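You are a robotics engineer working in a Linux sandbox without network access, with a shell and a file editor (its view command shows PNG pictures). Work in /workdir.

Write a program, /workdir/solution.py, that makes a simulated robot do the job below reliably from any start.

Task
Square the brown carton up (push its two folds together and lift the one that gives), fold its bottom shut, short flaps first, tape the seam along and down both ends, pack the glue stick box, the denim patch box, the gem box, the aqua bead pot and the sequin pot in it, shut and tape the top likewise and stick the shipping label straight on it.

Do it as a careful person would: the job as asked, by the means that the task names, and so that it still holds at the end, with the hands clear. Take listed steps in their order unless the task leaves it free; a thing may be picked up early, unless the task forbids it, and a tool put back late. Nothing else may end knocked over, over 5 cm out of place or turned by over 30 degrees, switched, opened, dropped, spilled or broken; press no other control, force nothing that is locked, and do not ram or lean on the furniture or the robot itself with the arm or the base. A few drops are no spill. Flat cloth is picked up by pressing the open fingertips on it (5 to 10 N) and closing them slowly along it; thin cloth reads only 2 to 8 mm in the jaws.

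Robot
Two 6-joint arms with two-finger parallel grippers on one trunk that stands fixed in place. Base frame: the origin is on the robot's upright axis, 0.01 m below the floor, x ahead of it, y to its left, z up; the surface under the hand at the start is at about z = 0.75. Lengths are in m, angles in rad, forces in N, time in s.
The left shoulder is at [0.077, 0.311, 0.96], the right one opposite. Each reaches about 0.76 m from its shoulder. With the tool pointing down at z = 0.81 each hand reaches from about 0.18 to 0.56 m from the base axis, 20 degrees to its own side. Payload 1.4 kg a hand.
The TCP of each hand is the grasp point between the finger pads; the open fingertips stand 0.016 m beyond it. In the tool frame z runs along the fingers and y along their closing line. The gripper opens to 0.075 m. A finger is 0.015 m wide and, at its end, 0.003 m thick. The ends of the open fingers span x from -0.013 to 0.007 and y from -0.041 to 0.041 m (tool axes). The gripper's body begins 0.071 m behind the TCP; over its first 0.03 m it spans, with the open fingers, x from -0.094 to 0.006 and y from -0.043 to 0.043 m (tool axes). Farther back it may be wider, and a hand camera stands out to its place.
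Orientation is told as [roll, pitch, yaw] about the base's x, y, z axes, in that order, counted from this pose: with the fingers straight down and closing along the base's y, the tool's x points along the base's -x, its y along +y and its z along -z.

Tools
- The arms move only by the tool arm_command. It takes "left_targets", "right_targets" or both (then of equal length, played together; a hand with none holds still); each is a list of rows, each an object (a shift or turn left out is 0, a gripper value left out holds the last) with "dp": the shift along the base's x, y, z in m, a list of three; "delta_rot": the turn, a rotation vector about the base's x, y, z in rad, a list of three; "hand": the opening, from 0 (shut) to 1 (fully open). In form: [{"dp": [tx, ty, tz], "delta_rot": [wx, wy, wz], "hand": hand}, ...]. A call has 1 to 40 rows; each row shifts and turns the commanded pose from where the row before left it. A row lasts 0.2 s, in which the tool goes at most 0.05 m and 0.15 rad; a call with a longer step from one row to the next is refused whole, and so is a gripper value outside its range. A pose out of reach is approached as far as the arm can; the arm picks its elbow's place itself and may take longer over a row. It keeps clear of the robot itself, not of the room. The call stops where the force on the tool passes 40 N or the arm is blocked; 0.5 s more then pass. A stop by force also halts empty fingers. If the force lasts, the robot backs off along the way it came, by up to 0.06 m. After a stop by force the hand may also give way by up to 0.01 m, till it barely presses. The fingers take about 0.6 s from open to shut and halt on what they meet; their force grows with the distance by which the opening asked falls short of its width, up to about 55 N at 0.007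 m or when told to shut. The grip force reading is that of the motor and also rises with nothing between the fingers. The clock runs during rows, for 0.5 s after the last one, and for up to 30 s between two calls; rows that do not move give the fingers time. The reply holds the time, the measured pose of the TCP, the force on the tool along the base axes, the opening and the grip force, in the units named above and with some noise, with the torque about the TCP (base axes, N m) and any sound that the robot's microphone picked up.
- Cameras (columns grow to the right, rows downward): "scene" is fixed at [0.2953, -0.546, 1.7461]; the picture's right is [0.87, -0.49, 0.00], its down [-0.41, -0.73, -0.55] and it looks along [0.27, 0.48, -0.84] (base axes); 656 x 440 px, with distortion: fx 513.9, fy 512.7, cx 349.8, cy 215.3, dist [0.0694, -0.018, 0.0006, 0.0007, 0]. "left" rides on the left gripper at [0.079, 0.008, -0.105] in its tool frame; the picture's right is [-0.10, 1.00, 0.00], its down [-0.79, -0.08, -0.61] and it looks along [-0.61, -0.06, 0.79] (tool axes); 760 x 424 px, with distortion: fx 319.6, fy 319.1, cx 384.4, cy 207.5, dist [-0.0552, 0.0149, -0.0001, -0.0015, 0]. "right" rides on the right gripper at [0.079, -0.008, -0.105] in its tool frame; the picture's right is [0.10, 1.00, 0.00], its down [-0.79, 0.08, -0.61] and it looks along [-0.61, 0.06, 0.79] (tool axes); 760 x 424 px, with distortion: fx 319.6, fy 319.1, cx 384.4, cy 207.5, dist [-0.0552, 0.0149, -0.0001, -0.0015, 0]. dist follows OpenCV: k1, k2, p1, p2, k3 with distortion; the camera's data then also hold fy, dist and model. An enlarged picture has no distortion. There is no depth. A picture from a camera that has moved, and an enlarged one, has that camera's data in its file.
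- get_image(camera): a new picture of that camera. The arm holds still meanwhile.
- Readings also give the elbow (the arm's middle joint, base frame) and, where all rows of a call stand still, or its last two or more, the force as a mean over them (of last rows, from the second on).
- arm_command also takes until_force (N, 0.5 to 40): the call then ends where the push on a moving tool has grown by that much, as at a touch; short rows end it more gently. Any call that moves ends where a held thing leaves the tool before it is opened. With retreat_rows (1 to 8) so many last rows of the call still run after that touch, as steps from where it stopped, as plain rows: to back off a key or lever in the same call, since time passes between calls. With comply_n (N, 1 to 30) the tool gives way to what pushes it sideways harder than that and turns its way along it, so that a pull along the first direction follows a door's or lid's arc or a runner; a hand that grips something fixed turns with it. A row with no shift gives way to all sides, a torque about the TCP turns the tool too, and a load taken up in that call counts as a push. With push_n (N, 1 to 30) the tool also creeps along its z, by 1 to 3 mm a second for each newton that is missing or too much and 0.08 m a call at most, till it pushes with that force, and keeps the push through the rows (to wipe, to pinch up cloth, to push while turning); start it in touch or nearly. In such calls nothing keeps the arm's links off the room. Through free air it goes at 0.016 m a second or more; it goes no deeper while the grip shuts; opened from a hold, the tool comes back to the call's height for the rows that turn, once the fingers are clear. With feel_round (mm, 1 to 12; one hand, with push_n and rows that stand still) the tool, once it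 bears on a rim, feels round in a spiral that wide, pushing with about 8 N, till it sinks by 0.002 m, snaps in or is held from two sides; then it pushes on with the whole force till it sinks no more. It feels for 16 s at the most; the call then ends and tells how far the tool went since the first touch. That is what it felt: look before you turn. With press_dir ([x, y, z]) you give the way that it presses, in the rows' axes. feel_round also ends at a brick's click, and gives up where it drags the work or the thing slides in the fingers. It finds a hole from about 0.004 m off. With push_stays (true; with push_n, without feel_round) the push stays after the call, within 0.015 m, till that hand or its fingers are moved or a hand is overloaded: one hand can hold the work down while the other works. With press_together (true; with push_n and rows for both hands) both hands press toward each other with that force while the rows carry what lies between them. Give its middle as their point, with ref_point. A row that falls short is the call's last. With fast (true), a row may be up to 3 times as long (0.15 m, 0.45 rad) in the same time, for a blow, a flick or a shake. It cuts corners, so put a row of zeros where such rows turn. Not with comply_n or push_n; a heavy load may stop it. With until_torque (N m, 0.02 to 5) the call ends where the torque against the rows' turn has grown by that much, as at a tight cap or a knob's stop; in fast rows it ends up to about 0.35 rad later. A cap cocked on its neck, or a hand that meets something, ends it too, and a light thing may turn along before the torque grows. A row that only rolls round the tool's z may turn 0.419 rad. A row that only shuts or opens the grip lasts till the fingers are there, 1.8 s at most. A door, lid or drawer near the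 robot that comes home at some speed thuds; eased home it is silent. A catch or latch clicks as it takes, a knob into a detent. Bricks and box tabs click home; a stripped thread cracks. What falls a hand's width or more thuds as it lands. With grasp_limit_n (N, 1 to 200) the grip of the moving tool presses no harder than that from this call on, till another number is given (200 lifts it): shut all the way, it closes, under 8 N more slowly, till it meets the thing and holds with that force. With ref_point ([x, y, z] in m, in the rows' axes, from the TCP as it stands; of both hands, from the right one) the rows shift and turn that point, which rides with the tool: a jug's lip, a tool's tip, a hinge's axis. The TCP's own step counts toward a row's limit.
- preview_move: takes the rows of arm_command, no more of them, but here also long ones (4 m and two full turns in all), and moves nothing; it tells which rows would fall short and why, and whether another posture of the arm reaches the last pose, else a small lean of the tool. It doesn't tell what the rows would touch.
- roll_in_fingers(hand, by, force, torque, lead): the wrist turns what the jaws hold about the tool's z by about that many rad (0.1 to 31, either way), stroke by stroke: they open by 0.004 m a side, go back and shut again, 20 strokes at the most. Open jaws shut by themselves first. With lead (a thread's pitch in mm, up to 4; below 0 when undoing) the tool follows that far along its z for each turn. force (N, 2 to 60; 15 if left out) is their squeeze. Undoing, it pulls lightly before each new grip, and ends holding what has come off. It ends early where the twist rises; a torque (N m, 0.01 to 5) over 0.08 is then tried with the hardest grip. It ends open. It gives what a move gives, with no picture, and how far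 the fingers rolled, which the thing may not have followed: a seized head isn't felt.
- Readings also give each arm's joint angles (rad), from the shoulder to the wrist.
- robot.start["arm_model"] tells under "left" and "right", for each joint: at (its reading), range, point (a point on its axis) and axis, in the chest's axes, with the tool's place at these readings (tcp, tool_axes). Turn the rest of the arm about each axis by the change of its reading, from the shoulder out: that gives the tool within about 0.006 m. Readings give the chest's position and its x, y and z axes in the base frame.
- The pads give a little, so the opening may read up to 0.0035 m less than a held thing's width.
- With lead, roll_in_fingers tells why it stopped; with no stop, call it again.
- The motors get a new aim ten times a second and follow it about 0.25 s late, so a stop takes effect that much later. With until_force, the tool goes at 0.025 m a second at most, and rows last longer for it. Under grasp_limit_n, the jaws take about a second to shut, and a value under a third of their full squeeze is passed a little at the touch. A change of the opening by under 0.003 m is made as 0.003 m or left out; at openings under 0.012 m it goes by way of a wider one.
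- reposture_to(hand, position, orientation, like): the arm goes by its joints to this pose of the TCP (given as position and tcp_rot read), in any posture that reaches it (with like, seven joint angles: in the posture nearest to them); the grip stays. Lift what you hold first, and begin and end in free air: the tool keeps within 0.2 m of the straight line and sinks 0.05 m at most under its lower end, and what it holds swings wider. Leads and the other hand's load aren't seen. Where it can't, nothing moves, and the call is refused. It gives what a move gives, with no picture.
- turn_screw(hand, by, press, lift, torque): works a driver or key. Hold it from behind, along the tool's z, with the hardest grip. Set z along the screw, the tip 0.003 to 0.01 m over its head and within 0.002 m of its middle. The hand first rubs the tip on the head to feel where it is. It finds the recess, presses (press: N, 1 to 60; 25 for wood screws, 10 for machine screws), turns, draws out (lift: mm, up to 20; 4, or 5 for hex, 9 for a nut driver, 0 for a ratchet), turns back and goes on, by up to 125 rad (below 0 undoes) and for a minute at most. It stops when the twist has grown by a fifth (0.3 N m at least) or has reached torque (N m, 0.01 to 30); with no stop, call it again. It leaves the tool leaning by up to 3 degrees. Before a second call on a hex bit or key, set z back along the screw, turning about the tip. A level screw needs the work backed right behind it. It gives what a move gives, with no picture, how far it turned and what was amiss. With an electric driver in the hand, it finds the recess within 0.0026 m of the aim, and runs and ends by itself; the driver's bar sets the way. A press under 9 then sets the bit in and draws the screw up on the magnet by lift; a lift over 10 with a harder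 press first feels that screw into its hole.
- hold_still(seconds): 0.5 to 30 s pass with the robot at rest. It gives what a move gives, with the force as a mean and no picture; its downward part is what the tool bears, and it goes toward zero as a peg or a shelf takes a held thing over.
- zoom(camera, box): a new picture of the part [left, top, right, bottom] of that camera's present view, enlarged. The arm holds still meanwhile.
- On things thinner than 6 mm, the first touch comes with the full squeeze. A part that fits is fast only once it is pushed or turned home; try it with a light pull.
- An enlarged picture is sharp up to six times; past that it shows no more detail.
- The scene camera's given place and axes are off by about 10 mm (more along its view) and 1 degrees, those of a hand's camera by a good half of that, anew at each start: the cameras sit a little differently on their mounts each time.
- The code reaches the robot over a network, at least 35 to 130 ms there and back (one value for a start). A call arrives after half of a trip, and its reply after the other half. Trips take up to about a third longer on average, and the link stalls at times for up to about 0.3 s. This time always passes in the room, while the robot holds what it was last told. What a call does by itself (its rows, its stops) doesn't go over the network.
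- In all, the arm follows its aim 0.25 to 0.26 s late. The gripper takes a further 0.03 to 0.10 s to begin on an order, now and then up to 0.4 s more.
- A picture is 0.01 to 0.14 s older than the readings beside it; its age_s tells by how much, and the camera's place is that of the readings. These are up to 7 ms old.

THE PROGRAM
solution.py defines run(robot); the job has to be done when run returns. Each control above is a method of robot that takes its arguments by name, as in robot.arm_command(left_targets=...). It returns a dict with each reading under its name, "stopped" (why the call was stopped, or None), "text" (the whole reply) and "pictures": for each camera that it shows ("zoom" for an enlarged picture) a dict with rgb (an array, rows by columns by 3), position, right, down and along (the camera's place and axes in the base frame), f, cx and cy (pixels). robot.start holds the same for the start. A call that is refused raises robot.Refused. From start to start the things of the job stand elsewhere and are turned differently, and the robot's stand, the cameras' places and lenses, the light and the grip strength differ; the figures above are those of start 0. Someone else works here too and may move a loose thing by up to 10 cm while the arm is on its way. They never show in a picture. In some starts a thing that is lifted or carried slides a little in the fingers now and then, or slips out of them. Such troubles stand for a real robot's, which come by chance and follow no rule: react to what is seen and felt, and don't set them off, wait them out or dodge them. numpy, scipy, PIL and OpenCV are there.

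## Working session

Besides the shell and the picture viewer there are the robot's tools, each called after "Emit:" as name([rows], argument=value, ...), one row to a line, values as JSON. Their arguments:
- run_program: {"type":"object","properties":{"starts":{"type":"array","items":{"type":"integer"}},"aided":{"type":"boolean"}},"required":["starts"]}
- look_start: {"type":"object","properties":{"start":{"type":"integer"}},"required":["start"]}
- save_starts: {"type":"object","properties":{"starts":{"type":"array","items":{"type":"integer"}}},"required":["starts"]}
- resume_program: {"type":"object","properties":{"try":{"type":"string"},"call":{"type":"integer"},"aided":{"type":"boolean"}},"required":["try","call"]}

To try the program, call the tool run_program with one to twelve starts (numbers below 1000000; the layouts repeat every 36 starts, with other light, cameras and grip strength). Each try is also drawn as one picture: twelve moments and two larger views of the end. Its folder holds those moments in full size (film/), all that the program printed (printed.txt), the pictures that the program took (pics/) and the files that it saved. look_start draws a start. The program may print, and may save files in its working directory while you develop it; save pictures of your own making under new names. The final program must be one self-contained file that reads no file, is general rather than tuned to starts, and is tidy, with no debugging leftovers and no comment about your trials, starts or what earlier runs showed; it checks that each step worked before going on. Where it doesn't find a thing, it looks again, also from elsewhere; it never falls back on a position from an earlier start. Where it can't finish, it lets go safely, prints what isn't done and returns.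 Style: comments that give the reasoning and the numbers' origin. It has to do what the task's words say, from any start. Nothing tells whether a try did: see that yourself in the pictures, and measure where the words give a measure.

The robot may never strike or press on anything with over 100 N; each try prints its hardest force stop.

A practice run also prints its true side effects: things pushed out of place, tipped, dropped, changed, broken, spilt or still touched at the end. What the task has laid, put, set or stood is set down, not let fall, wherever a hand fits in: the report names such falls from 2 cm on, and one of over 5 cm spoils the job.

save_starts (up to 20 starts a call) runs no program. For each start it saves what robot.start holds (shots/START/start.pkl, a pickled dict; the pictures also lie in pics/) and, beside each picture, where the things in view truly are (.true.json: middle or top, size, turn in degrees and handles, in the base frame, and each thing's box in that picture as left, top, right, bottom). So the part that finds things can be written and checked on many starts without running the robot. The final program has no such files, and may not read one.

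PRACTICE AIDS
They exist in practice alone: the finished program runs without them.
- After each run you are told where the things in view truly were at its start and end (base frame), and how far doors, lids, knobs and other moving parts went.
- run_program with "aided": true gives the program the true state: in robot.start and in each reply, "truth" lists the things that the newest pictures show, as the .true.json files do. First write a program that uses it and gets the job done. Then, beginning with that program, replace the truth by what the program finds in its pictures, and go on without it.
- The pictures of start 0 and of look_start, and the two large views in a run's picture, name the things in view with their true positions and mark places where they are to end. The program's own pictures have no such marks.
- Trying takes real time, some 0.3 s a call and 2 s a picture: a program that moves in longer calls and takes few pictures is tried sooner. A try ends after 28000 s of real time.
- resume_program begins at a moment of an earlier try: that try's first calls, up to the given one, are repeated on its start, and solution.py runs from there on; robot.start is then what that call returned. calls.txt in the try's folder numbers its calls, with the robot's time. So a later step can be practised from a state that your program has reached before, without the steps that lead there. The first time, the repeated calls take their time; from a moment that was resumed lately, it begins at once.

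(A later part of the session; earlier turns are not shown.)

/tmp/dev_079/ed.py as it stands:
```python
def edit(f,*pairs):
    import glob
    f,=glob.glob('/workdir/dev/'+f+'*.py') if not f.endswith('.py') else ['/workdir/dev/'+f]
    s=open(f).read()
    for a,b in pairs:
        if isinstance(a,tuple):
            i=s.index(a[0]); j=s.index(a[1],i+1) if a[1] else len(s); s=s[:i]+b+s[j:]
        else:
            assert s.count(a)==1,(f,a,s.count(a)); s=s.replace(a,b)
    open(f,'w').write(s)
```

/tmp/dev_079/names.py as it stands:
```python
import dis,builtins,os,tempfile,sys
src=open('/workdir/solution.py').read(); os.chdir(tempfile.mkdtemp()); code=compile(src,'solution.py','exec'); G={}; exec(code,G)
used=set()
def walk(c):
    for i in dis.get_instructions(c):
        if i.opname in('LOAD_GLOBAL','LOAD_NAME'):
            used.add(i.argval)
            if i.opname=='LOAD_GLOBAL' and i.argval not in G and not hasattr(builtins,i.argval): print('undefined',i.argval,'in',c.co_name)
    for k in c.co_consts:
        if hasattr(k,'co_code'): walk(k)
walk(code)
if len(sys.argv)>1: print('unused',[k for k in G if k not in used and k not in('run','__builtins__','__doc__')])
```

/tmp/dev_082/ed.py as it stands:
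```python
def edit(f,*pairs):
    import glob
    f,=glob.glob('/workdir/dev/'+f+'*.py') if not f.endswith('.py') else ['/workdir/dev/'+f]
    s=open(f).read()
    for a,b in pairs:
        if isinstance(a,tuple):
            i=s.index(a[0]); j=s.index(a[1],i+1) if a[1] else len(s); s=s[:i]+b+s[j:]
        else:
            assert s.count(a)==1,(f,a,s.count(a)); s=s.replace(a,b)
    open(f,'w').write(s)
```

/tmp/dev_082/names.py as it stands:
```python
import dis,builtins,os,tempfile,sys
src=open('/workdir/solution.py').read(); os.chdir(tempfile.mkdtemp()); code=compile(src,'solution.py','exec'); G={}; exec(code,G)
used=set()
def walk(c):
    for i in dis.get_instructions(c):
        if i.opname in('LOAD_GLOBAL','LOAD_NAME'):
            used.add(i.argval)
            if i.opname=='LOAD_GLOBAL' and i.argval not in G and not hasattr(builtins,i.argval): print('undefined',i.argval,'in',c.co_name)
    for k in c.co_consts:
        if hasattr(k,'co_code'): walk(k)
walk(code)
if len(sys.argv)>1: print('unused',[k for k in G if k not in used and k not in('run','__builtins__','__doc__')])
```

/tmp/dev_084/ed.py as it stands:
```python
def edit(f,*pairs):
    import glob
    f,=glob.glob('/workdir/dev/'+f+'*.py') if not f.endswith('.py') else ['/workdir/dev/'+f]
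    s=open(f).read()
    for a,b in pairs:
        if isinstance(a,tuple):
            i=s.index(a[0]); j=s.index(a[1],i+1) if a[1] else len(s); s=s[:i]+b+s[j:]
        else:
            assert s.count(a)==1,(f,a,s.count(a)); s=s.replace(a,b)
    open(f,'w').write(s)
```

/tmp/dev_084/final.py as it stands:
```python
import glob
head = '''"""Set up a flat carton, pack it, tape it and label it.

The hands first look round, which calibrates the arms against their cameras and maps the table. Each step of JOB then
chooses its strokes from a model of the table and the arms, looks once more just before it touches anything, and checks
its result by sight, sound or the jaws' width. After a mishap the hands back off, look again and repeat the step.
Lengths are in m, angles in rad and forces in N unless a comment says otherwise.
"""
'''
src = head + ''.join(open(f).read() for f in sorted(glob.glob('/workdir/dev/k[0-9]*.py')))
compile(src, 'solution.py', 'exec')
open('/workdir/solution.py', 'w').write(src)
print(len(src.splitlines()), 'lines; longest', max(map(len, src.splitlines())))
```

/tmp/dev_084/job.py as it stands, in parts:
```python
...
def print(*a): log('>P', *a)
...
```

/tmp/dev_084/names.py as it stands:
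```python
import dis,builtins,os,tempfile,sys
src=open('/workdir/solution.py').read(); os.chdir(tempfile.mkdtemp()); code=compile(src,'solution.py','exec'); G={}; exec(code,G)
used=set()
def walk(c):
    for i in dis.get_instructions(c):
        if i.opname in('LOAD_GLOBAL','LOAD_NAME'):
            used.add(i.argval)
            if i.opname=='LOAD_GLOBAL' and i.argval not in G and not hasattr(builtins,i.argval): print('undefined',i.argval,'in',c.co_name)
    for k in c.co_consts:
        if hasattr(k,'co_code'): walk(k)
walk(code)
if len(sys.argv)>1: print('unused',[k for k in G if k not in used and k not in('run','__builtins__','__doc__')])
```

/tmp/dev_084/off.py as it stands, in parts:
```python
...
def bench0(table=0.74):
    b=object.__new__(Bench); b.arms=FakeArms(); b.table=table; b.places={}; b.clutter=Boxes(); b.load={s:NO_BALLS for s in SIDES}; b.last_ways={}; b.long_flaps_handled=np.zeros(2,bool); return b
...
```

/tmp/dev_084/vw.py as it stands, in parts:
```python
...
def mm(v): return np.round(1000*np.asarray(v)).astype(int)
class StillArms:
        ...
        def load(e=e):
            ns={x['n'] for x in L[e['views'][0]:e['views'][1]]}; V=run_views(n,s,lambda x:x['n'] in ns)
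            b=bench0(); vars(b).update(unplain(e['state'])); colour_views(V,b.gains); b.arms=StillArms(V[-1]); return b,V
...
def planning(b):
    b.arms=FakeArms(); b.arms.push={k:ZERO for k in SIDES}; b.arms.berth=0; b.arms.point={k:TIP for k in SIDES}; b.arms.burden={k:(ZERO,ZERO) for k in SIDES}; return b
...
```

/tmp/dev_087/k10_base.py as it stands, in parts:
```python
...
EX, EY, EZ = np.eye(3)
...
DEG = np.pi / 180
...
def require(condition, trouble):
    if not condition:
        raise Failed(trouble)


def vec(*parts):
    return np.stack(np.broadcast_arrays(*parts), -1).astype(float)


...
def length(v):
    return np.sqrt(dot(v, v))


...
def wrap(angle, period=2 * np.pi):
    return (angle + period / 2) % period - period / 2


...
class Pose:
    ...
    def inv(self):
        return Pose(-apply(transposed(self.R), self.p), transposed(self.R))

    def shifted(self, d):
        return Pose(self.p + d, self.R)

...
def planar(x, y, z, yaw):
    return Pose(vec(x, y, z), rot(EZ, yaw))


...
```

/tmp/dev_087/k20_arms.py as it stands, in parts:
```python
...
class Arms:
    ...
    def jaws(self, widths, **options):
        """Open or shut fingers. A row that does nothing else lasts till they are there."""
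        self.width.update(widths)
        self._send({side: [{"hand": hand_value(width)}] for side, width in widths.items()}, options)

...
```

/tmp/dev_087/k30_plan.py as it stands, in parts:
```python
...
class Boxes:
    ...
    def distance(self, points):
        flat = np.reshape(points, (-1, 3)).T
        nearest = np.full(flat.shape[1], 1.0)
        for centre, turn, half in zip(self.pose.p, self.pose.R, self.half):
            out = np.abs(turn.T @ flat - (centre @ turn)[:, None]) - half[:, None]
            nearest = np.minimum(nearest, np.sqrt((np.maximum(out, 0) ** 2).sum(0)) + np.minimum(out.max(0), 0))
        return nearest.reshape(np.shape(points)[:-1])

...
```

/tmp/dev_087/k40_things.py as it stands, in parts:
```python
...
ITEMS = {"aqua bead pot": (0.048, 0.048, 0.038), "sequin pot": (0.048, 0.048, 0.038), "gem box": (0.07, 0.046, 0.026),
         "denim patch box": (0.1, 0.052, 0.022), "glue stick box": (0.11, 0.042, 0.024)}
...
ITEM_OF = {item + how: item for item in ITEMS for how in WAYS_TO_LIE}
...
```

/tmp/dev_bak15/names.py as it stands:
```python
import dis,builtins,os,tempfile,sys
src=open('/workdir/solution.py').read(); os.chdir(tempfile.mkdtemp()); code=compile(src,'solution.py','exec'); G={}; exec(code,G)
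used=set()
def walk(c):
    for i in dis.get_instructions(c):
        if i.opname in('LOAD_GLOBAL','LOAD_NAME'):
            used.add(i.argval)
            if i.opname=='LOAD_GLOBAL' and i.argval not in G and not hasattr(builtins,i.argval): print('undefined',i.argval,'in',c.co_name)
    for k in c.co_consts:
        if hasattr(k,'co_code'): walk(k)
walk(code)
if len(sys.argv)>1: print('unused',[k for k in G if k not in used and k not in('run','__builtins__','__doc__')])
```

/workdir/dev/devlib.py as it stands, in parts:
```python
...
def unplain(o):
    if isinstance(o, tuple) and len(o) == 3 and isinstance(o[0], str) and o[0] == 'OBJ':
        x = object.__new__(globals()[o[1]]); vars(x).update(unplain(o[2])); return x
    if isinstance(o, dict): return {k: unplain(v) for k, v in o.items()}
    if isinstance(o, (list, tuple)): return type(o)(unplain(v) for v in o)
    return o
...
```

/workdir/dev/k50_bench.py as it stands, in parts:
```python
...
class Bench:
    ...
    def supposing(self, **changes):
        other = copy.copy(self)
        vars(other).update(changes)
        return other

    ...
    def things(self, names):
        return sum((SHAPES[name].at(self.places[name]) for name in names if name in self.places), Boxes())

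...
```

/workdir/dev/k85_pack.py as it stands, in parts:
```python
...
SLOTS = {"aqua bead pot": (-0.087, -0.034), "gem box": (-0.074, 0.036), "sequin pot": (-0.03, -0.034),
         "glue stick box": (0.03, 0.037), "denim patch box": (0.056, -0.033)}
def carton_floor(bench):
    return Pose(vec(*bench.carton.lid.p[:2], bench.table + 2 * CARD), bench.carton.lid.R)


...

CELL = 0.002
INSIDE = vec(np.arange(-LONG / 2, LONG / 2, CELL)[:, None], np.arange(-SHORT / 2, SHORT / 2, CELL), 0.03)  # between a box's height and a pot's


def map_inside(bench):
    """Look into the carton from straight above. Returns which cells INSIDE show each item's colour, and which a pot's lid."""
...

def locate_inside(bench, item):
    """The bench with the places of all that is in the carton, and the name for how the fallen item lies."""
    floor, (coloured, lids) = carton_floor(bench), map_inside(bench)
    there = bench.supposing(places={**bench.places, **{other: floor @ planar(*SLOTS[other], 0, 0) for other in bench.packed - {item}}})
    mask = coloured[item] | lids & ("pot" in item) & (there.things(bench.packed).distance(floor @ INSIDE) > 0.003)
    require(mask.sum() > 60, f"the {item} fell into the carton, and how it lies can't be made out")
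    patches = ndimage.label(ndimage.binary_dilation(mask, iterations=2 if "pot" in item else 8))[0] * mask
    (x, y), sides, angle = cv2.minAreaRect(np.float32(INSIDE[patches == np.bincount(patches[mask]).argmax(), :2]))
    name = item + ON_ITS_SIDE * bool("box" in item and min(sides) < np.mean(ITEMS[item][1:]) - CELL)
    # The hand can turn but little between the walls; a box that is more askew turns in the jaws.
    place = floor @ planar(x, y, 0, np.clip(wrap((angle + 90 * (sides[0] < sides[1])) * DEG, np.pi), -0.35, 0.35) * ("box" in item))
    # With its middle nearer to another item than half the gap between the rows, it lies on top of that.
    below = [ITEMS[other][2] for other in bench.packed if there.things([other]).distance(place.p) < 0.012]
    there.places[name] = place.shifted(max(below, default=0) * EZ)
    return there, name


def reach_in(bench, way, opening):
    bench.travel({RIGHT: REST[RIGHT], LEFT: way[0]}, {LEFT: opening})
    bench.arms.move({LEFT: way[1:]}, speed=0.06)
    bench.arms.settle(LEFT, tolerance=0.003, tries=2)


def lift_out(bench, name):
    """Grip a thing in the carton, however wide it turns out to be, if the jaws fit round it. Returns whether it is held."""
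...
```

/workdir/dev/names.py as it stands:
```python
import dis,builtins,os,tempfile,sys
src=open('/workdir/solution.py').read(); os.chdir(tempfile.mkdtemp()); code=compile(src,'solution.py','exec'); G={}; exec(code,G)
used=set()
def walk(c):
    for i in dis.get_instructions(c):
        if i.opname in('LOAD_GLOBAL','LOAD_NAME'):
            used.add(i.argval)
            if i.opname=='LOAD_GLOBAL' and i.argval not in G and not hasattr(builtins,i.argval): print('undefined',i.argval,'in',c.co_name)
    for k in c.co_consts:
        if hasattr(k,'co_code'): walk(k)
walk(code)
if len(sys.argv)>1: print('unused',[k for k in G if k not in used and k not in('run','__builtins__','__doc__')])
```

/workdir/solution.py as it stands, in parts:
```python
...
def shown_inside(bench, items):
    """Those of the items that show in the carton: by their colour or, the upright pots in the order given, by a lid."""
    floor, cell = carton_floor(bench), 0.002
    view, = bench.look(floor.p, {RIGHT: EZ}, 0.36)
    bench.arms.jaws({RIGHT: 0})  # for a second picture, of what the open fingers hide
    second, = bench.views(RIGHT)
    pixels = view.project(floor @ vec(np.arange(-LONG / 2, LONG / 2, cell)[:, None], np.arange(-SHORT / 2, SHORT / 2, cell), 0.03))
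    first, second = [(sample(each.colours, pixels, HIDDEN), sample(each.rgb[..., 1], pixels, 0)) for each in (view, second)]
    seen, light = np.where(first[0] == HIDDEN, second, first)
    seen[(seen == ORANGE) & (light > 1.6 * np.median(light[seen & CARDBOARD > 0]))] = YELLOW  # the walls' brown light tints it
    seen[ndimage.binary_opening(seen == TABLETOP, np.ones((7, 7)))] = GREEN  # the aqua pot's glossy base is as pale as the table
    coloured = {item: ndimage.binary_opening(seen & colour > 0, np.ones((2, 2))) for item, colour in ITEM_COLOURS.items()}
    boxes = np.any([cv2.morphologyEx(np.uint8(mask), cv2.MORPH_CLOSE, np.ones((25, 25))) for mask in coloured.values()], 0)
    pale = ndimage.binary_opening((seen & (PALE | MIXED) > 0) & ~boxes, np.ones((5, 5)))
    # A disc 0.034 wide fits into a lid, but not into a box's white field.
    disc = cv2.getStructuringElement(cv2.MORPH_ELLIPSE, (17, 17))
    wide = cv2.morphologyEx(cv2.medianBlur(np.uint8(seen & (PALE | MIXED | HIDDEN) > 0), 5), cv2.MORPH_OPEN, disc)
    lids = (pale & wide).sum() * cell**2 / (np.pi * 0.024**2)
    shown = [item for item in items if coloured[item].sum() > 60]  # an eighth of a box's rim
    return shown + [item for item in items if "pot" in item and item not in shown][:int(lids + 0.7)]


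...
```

View /workdir/dev/m.png

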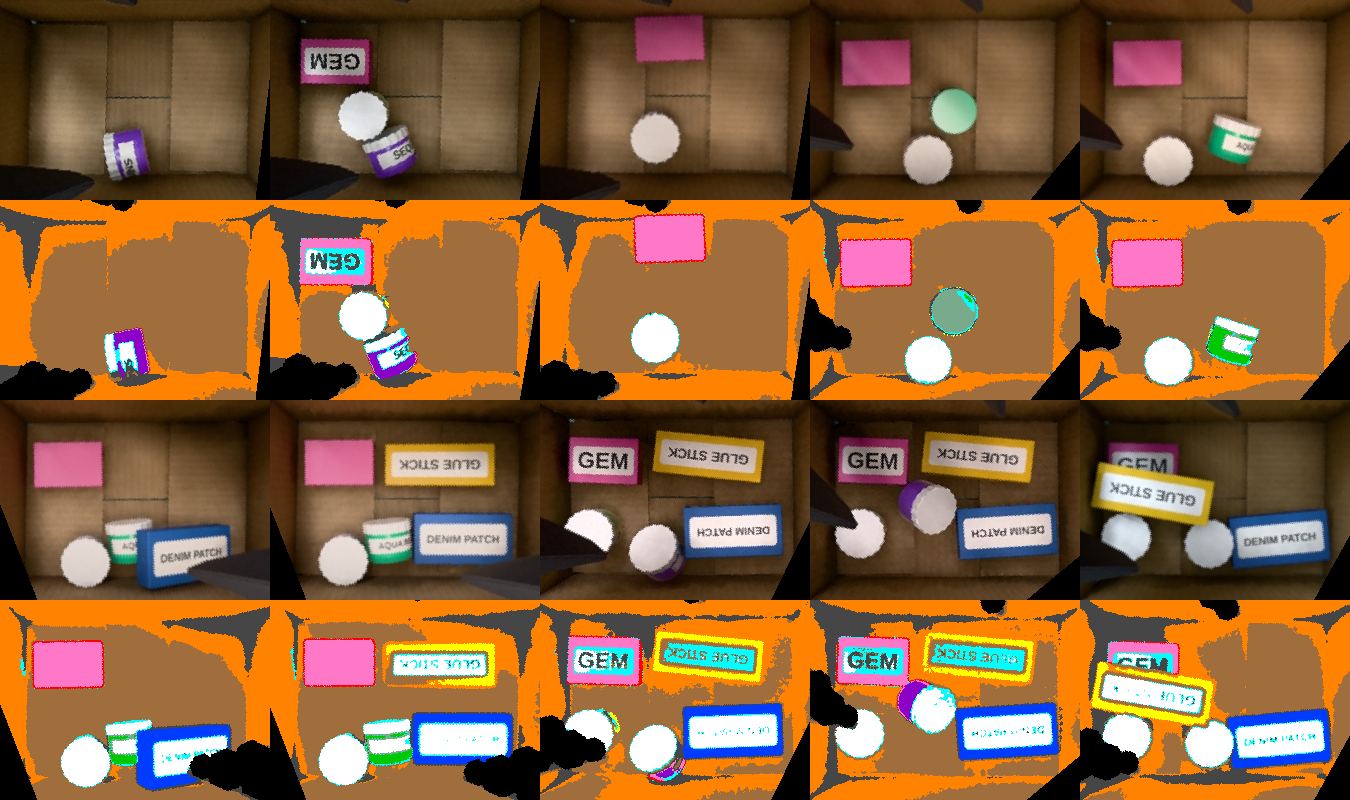

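```bash
cd /workdir && python3 - <<'E'
exec(open('/workdir/dev/ed.py').read())
edit('k85',
(("def locate_inside(bench, item):","def reach_in("),'''def locate_inside(bench, item):
    """The bench with the places of all that is in the carton, and the name for how the fallen item lies."""
    floor, (coloured, lids) = carton_floor(bench), map_inside(bench)
    spots = {other: vec(*SLOTS[other], 0.03) for other in bench.packed - {item}}
    twins = [other for other in spots if "pot" in other and "pot" in item]
    for twin in twins:  # it has a lid too, and may have been knocked aside
        likeness = ndimage.gaussian_filter(3.0 * coloured[twin] + lids, 0.012 / CELL) - 6 * length(INSIDE - spots[twin])
        spots[twin] = INSIDE.reshape(-1, 3)[likeness.argmax()]
        lids &= length(INSIDE - spots[twin]) > 0.03
    mask = coloured[item] | lids & ("pot" in item)
    require(mask.sum() > 60, f"the {item} fell into the carton, and how it lies can't be made out")
    patches = ndimage.label(ndimage.binary_dilation(mask, iterations=5 if "pot" in item else 8))[0] * mask
    (x, y), sides, angle = cv2.minAreaRect(np.float32(INSIDE[patches == np.bincount(patches[mask]).argmax(), :2]))
    name = item + ON_ITS_SIDE * bool("box" in item and min(sides) < np.mean(ITEMS[item][1:]) - CELL)
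    # The hand can turn but little between the walls; a box that is more askew turns in the jaws.
    place = floor @ planar(x, y, 0, np.clip(wrap((angle + 90 * (sides[0] < sides[1])) * DEG, np.pi), -0.35, 0.35) * ("box" in item))
    there = bench.supposing(places={**bench.places, **{other: floor @ planar(*spot[:2], 0, 0) for other, spot in spots.items()}})
    # With its middle nearer to another item than half the gap between the rows, it lies on top of that.
    below = [ITEMS[other][2] for other in spots if other not in twins and there.things([other]).distance(place.p) < 0.012]
    there.places[name] = place.shifted(max(below, default=0) * EZ)
    return there, name


'''))
E
cat > dev/a.py <<'E'
exec(open('/workdir/dev/vw.py').read())
D=pickle.load(open('/tmp/inside.pkl','rb'))
class Stop(Exception): pass
for (s,n),(item,st,V) in D.items():
    b=planning(bench0()); vars(b).update(unplain(st)); 
    if 'pot' not in item and n not in (634,984,715): continue
    F=carton_floor(b); b.look=lambda *a:V[:1]; b.views=lambda *a:V[1:]; b.arms.jaws=lambda *a:None
    there,name=locate_inside(b,item); T={**V[1].e['truth'],**V[0].e['truth']}; out=[]
    def weigh(o,op,**k): r=Bench.weigh(there,o,op,**k); out.append(round(float(r[0]),1)); raise Stop
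    there.weigh=weigh
    try: lift_out(there,name)
    except Stop: pass
    print(s,n,out,*[f"{k[:4]} {mm(F.inv()@there.places[k].p)} true {ITEM_OF[k] in T and mm(F.inv()@(T[ITEM_OF[k]]['centre']+b.off))};" for k in [name]+[k for k in b.packed-{item} if 'pot' in k]])
E
python3 dev/a.py | sed 's/  */ /g'
```

```text
3037 603 [3.3] sequ [ -5 -53 0] true [-10 -57 20];
3037 715 [0.6] deni [-37 4 0] true [-40 3 11]; sequ [-30 -34 0] true [ -8 -53 20];
3037 909 [1.1] aqua [-43 -16 0] true [-43 -17 19]; sequ [-18 -67 0] true [-17 -54 20];
3037 926 [9.6] aqua [-51 -5 0] true [-43 -17 19]; sequ [-30 -33 0] true [-17 -54 20];
3041 603 [0.1] sequ [ 12 -16 0] true [ 12 -16 15];
3041 929 [0.4] aqua [ 7 -11 0] true [ 9 -11 15]; sequ [-18 -57 0] true [-19 -59 17];
3041 968 [5.2] aqua [ 15 -46 0] true [ 19 -40 20]; sequ [-46 -59 0] true [-47 -60 19];
3041 1353 [4.2] aqua [-15 -48 0] true [-17 -39 20]; sequ [-60 -59 0] true [-62 -58 19];
3024 634 [2.1] glue [-58 47 26] true [-57 44 38];
3024 766 [9.3] aqua [61 -4 0] true [60 -5 19];
3024 773 [9.3] aqua [61 -4 0] true [60 -5 19];
3024 796 [0.9] aqua [ 35 -30 0] true [ 36 -29 19];
3024 1053 [4.9] sequ [-22 -50 0] true [-19 -54 24]; aqua [-86 -33 0] true [-86 -33 19];
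3024 1135 [0.7] sequ [-19 -6 0] true [-21 -5 25]; aqua [-86 -33 0] true [-85 -32 19];
3017 502 [2.1] sequ [-94 -25 0] true [-94 -24 19];
3017 738 [0.6] aqua [ 63 -10 0] true [ 63 -10 19]; sequ [-26 -35 0] true [-23 -36 18];
3017 984 [0.3] glue [-62 6 26] true [-59 7 43]; aqua [-87 -34 0] true [-86 -35 19]; sequ [-30 -34 0] true [ -5 -42 15];
```

```bash
cd /workdir && python3 - <<'E'
exec(open('/workdir/dev/ed.py').read())
edit('k85',
("""        likeness = ndimage.gaussian_filter(3.0 * coloured[twin] + lids, 0.012 / CELL) - 6 * length(INSIDE - spots[twin])
""","""        sign = coloured[twin] if coloured[twin].sum() > LEAST_PATCH else lids
        likeness = ndimage.gaussian_filter(1.0 * sign, 0.014 / CELL) - 4 * length(INSIDE - spots[twin])
"""),
("require(mask.sum() > 60,","require(mask.sum() > LEAST_PATCH,"),
("coloured[item].sum() > 60]  # an eighth of a box's rim","coloured[item].sum() > LEAST_PATCH]"),
("CELL = 0.002\n","CELL = 0.002\nLEAST_PATCH = 60  # cells; an eighth of a box's coloured rim\n"))
E
python3 dev/a.py | sed 's/  */ /g' | grep "3037\|3041\|3024 1"; python3 dev/final.py && python3 dev/names.py; wc -l solution.py; python3 dev/dry.py 2 2>&1 | tail -5 | cut -c1-200; cp solution.py dev/final_090.py; mkdir -p /tmp/dev_090; cp dev/k*.py /tmp/dev_090; diff dev/final_087.py solution.py | grep -c '^[<>]'; cat dev/lastlooks.py | head -20; python3 dev/lastlooks.py 87 3033 3034 3035 3036 3038 3039 3040 3042 3043 3044
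```

```text
3037 603 [3.3] sequ [ -5 -53 0] true [-10 -57 20];
3037 715 [0.6] deni [-37 4 0] true [-40 3 11]; sequ [-30 -34 0] true [ -8 -53 20];
3037 909 [1.1] aqua [-43 -16 0] true [-43 -17 19]; sequ [-20 -65 0] true [-17 -54 20];
3037 926 [1.0] aqua [-37 -23 0] true [-43 -17 19]; sequ [-16 -77 0] true [-17 -54 20];
3041 603 [0.1] sequ [ 12 -16 0] true [ 12 -16 15];
3041 929 [0.4] aqua [ 7 -11 0] true [ 9 -11 15]; sequ [-18 -59 0] true [-19 -59 17];
3041 968 [5.2] aqua [ 15 -46 0] true [ 19 -40 20]; sequ [-46 -61 0] true [-47 -60 19];
3041 1353 [4.2] aqua [-15 -48 0] true [-17 -39 20]; sequ [-60 -59 0] true [-62 -58 19];
3024 1053 [4.9] sequ [-22 -50 0] true [-19 -54 24]; aqua [-86 -33 0] true [-86 -33 19];
3024 1135 [0.7] sequ [-19 -6 0] true [-21 -5 25]; aqua [-86 -33 0] true [-85 -32 19];
2904 lines; longest 172
2904 solution.py
Traceback (most recent call last):
  File "/workdir/dev/dry.py", line 40, in <module>
    F=Fake(); G['run'](F); print(''.join(l for l in open('log.txt') if l.startswith('>')),end=''); print('dry calls',F.n,'worst margin',F.worst)
                                                    ~~~~^^^^^^^^^^^
FileNotFoundError: [Errno 2] No such file or directory: 'log.txt'
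160
# lastlooks.py run starts: the pair of hand pictures of the last label check, cropped round the label
import cv2,glob,os,sys,numpy as np
out=[]
for s in sys.argv[2:]:
    f=sorted(glob.glob(f'/workdir/runs/{int(sys.argv[1]):03d}_start{s}/pics/*.png'),key=lambda p:int(os.path.basename(p).split('_')[0]))
    i=max(k for k,p in enumerate(f) if 'left' in p)
    for p in f[i:i+2]:
        im=cv2.imread(p); c=cv2.resize(im[10:340,170:600],(300,230),interpolation=cv2.INTER_AREA)
        cv2.putText(c,s+' '+os.path.basename(p).split('_')[1][0],(3,15),0,.5,(0,0,255),2); out.append(c)
out+=[0*out[0]]*(-len(out)%6)
cv2.imwrite('/workdir/dev/m.png',np.vstack([np.hstack(out[k:k+6]) for k in range(0,len(out),6)]))
```

View /workdir/dev/m.png

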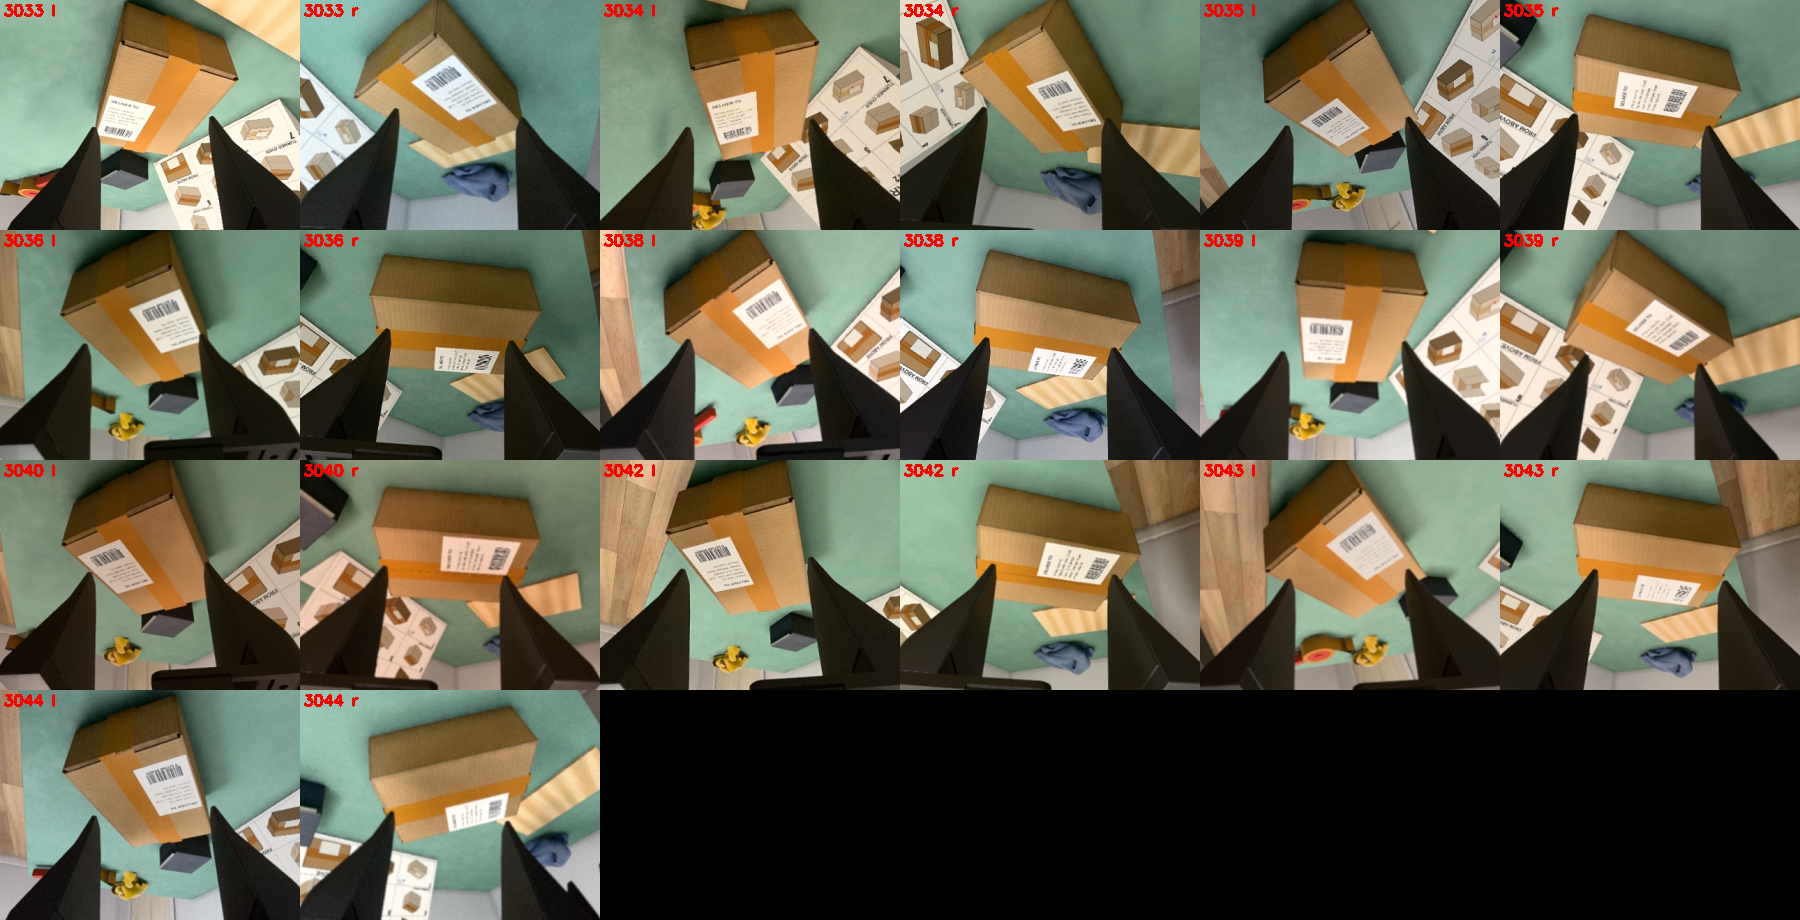

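```bash
cd /workdir && cmp solution.py dev/final_090.py && echo same && wc -l solution.py && python3 dev/names.py && grep -n "open(\|imwrite\|pickle\|truth" solution.py | head
```

```text
same
2904 solution.py
695:    def is_open(self):
```

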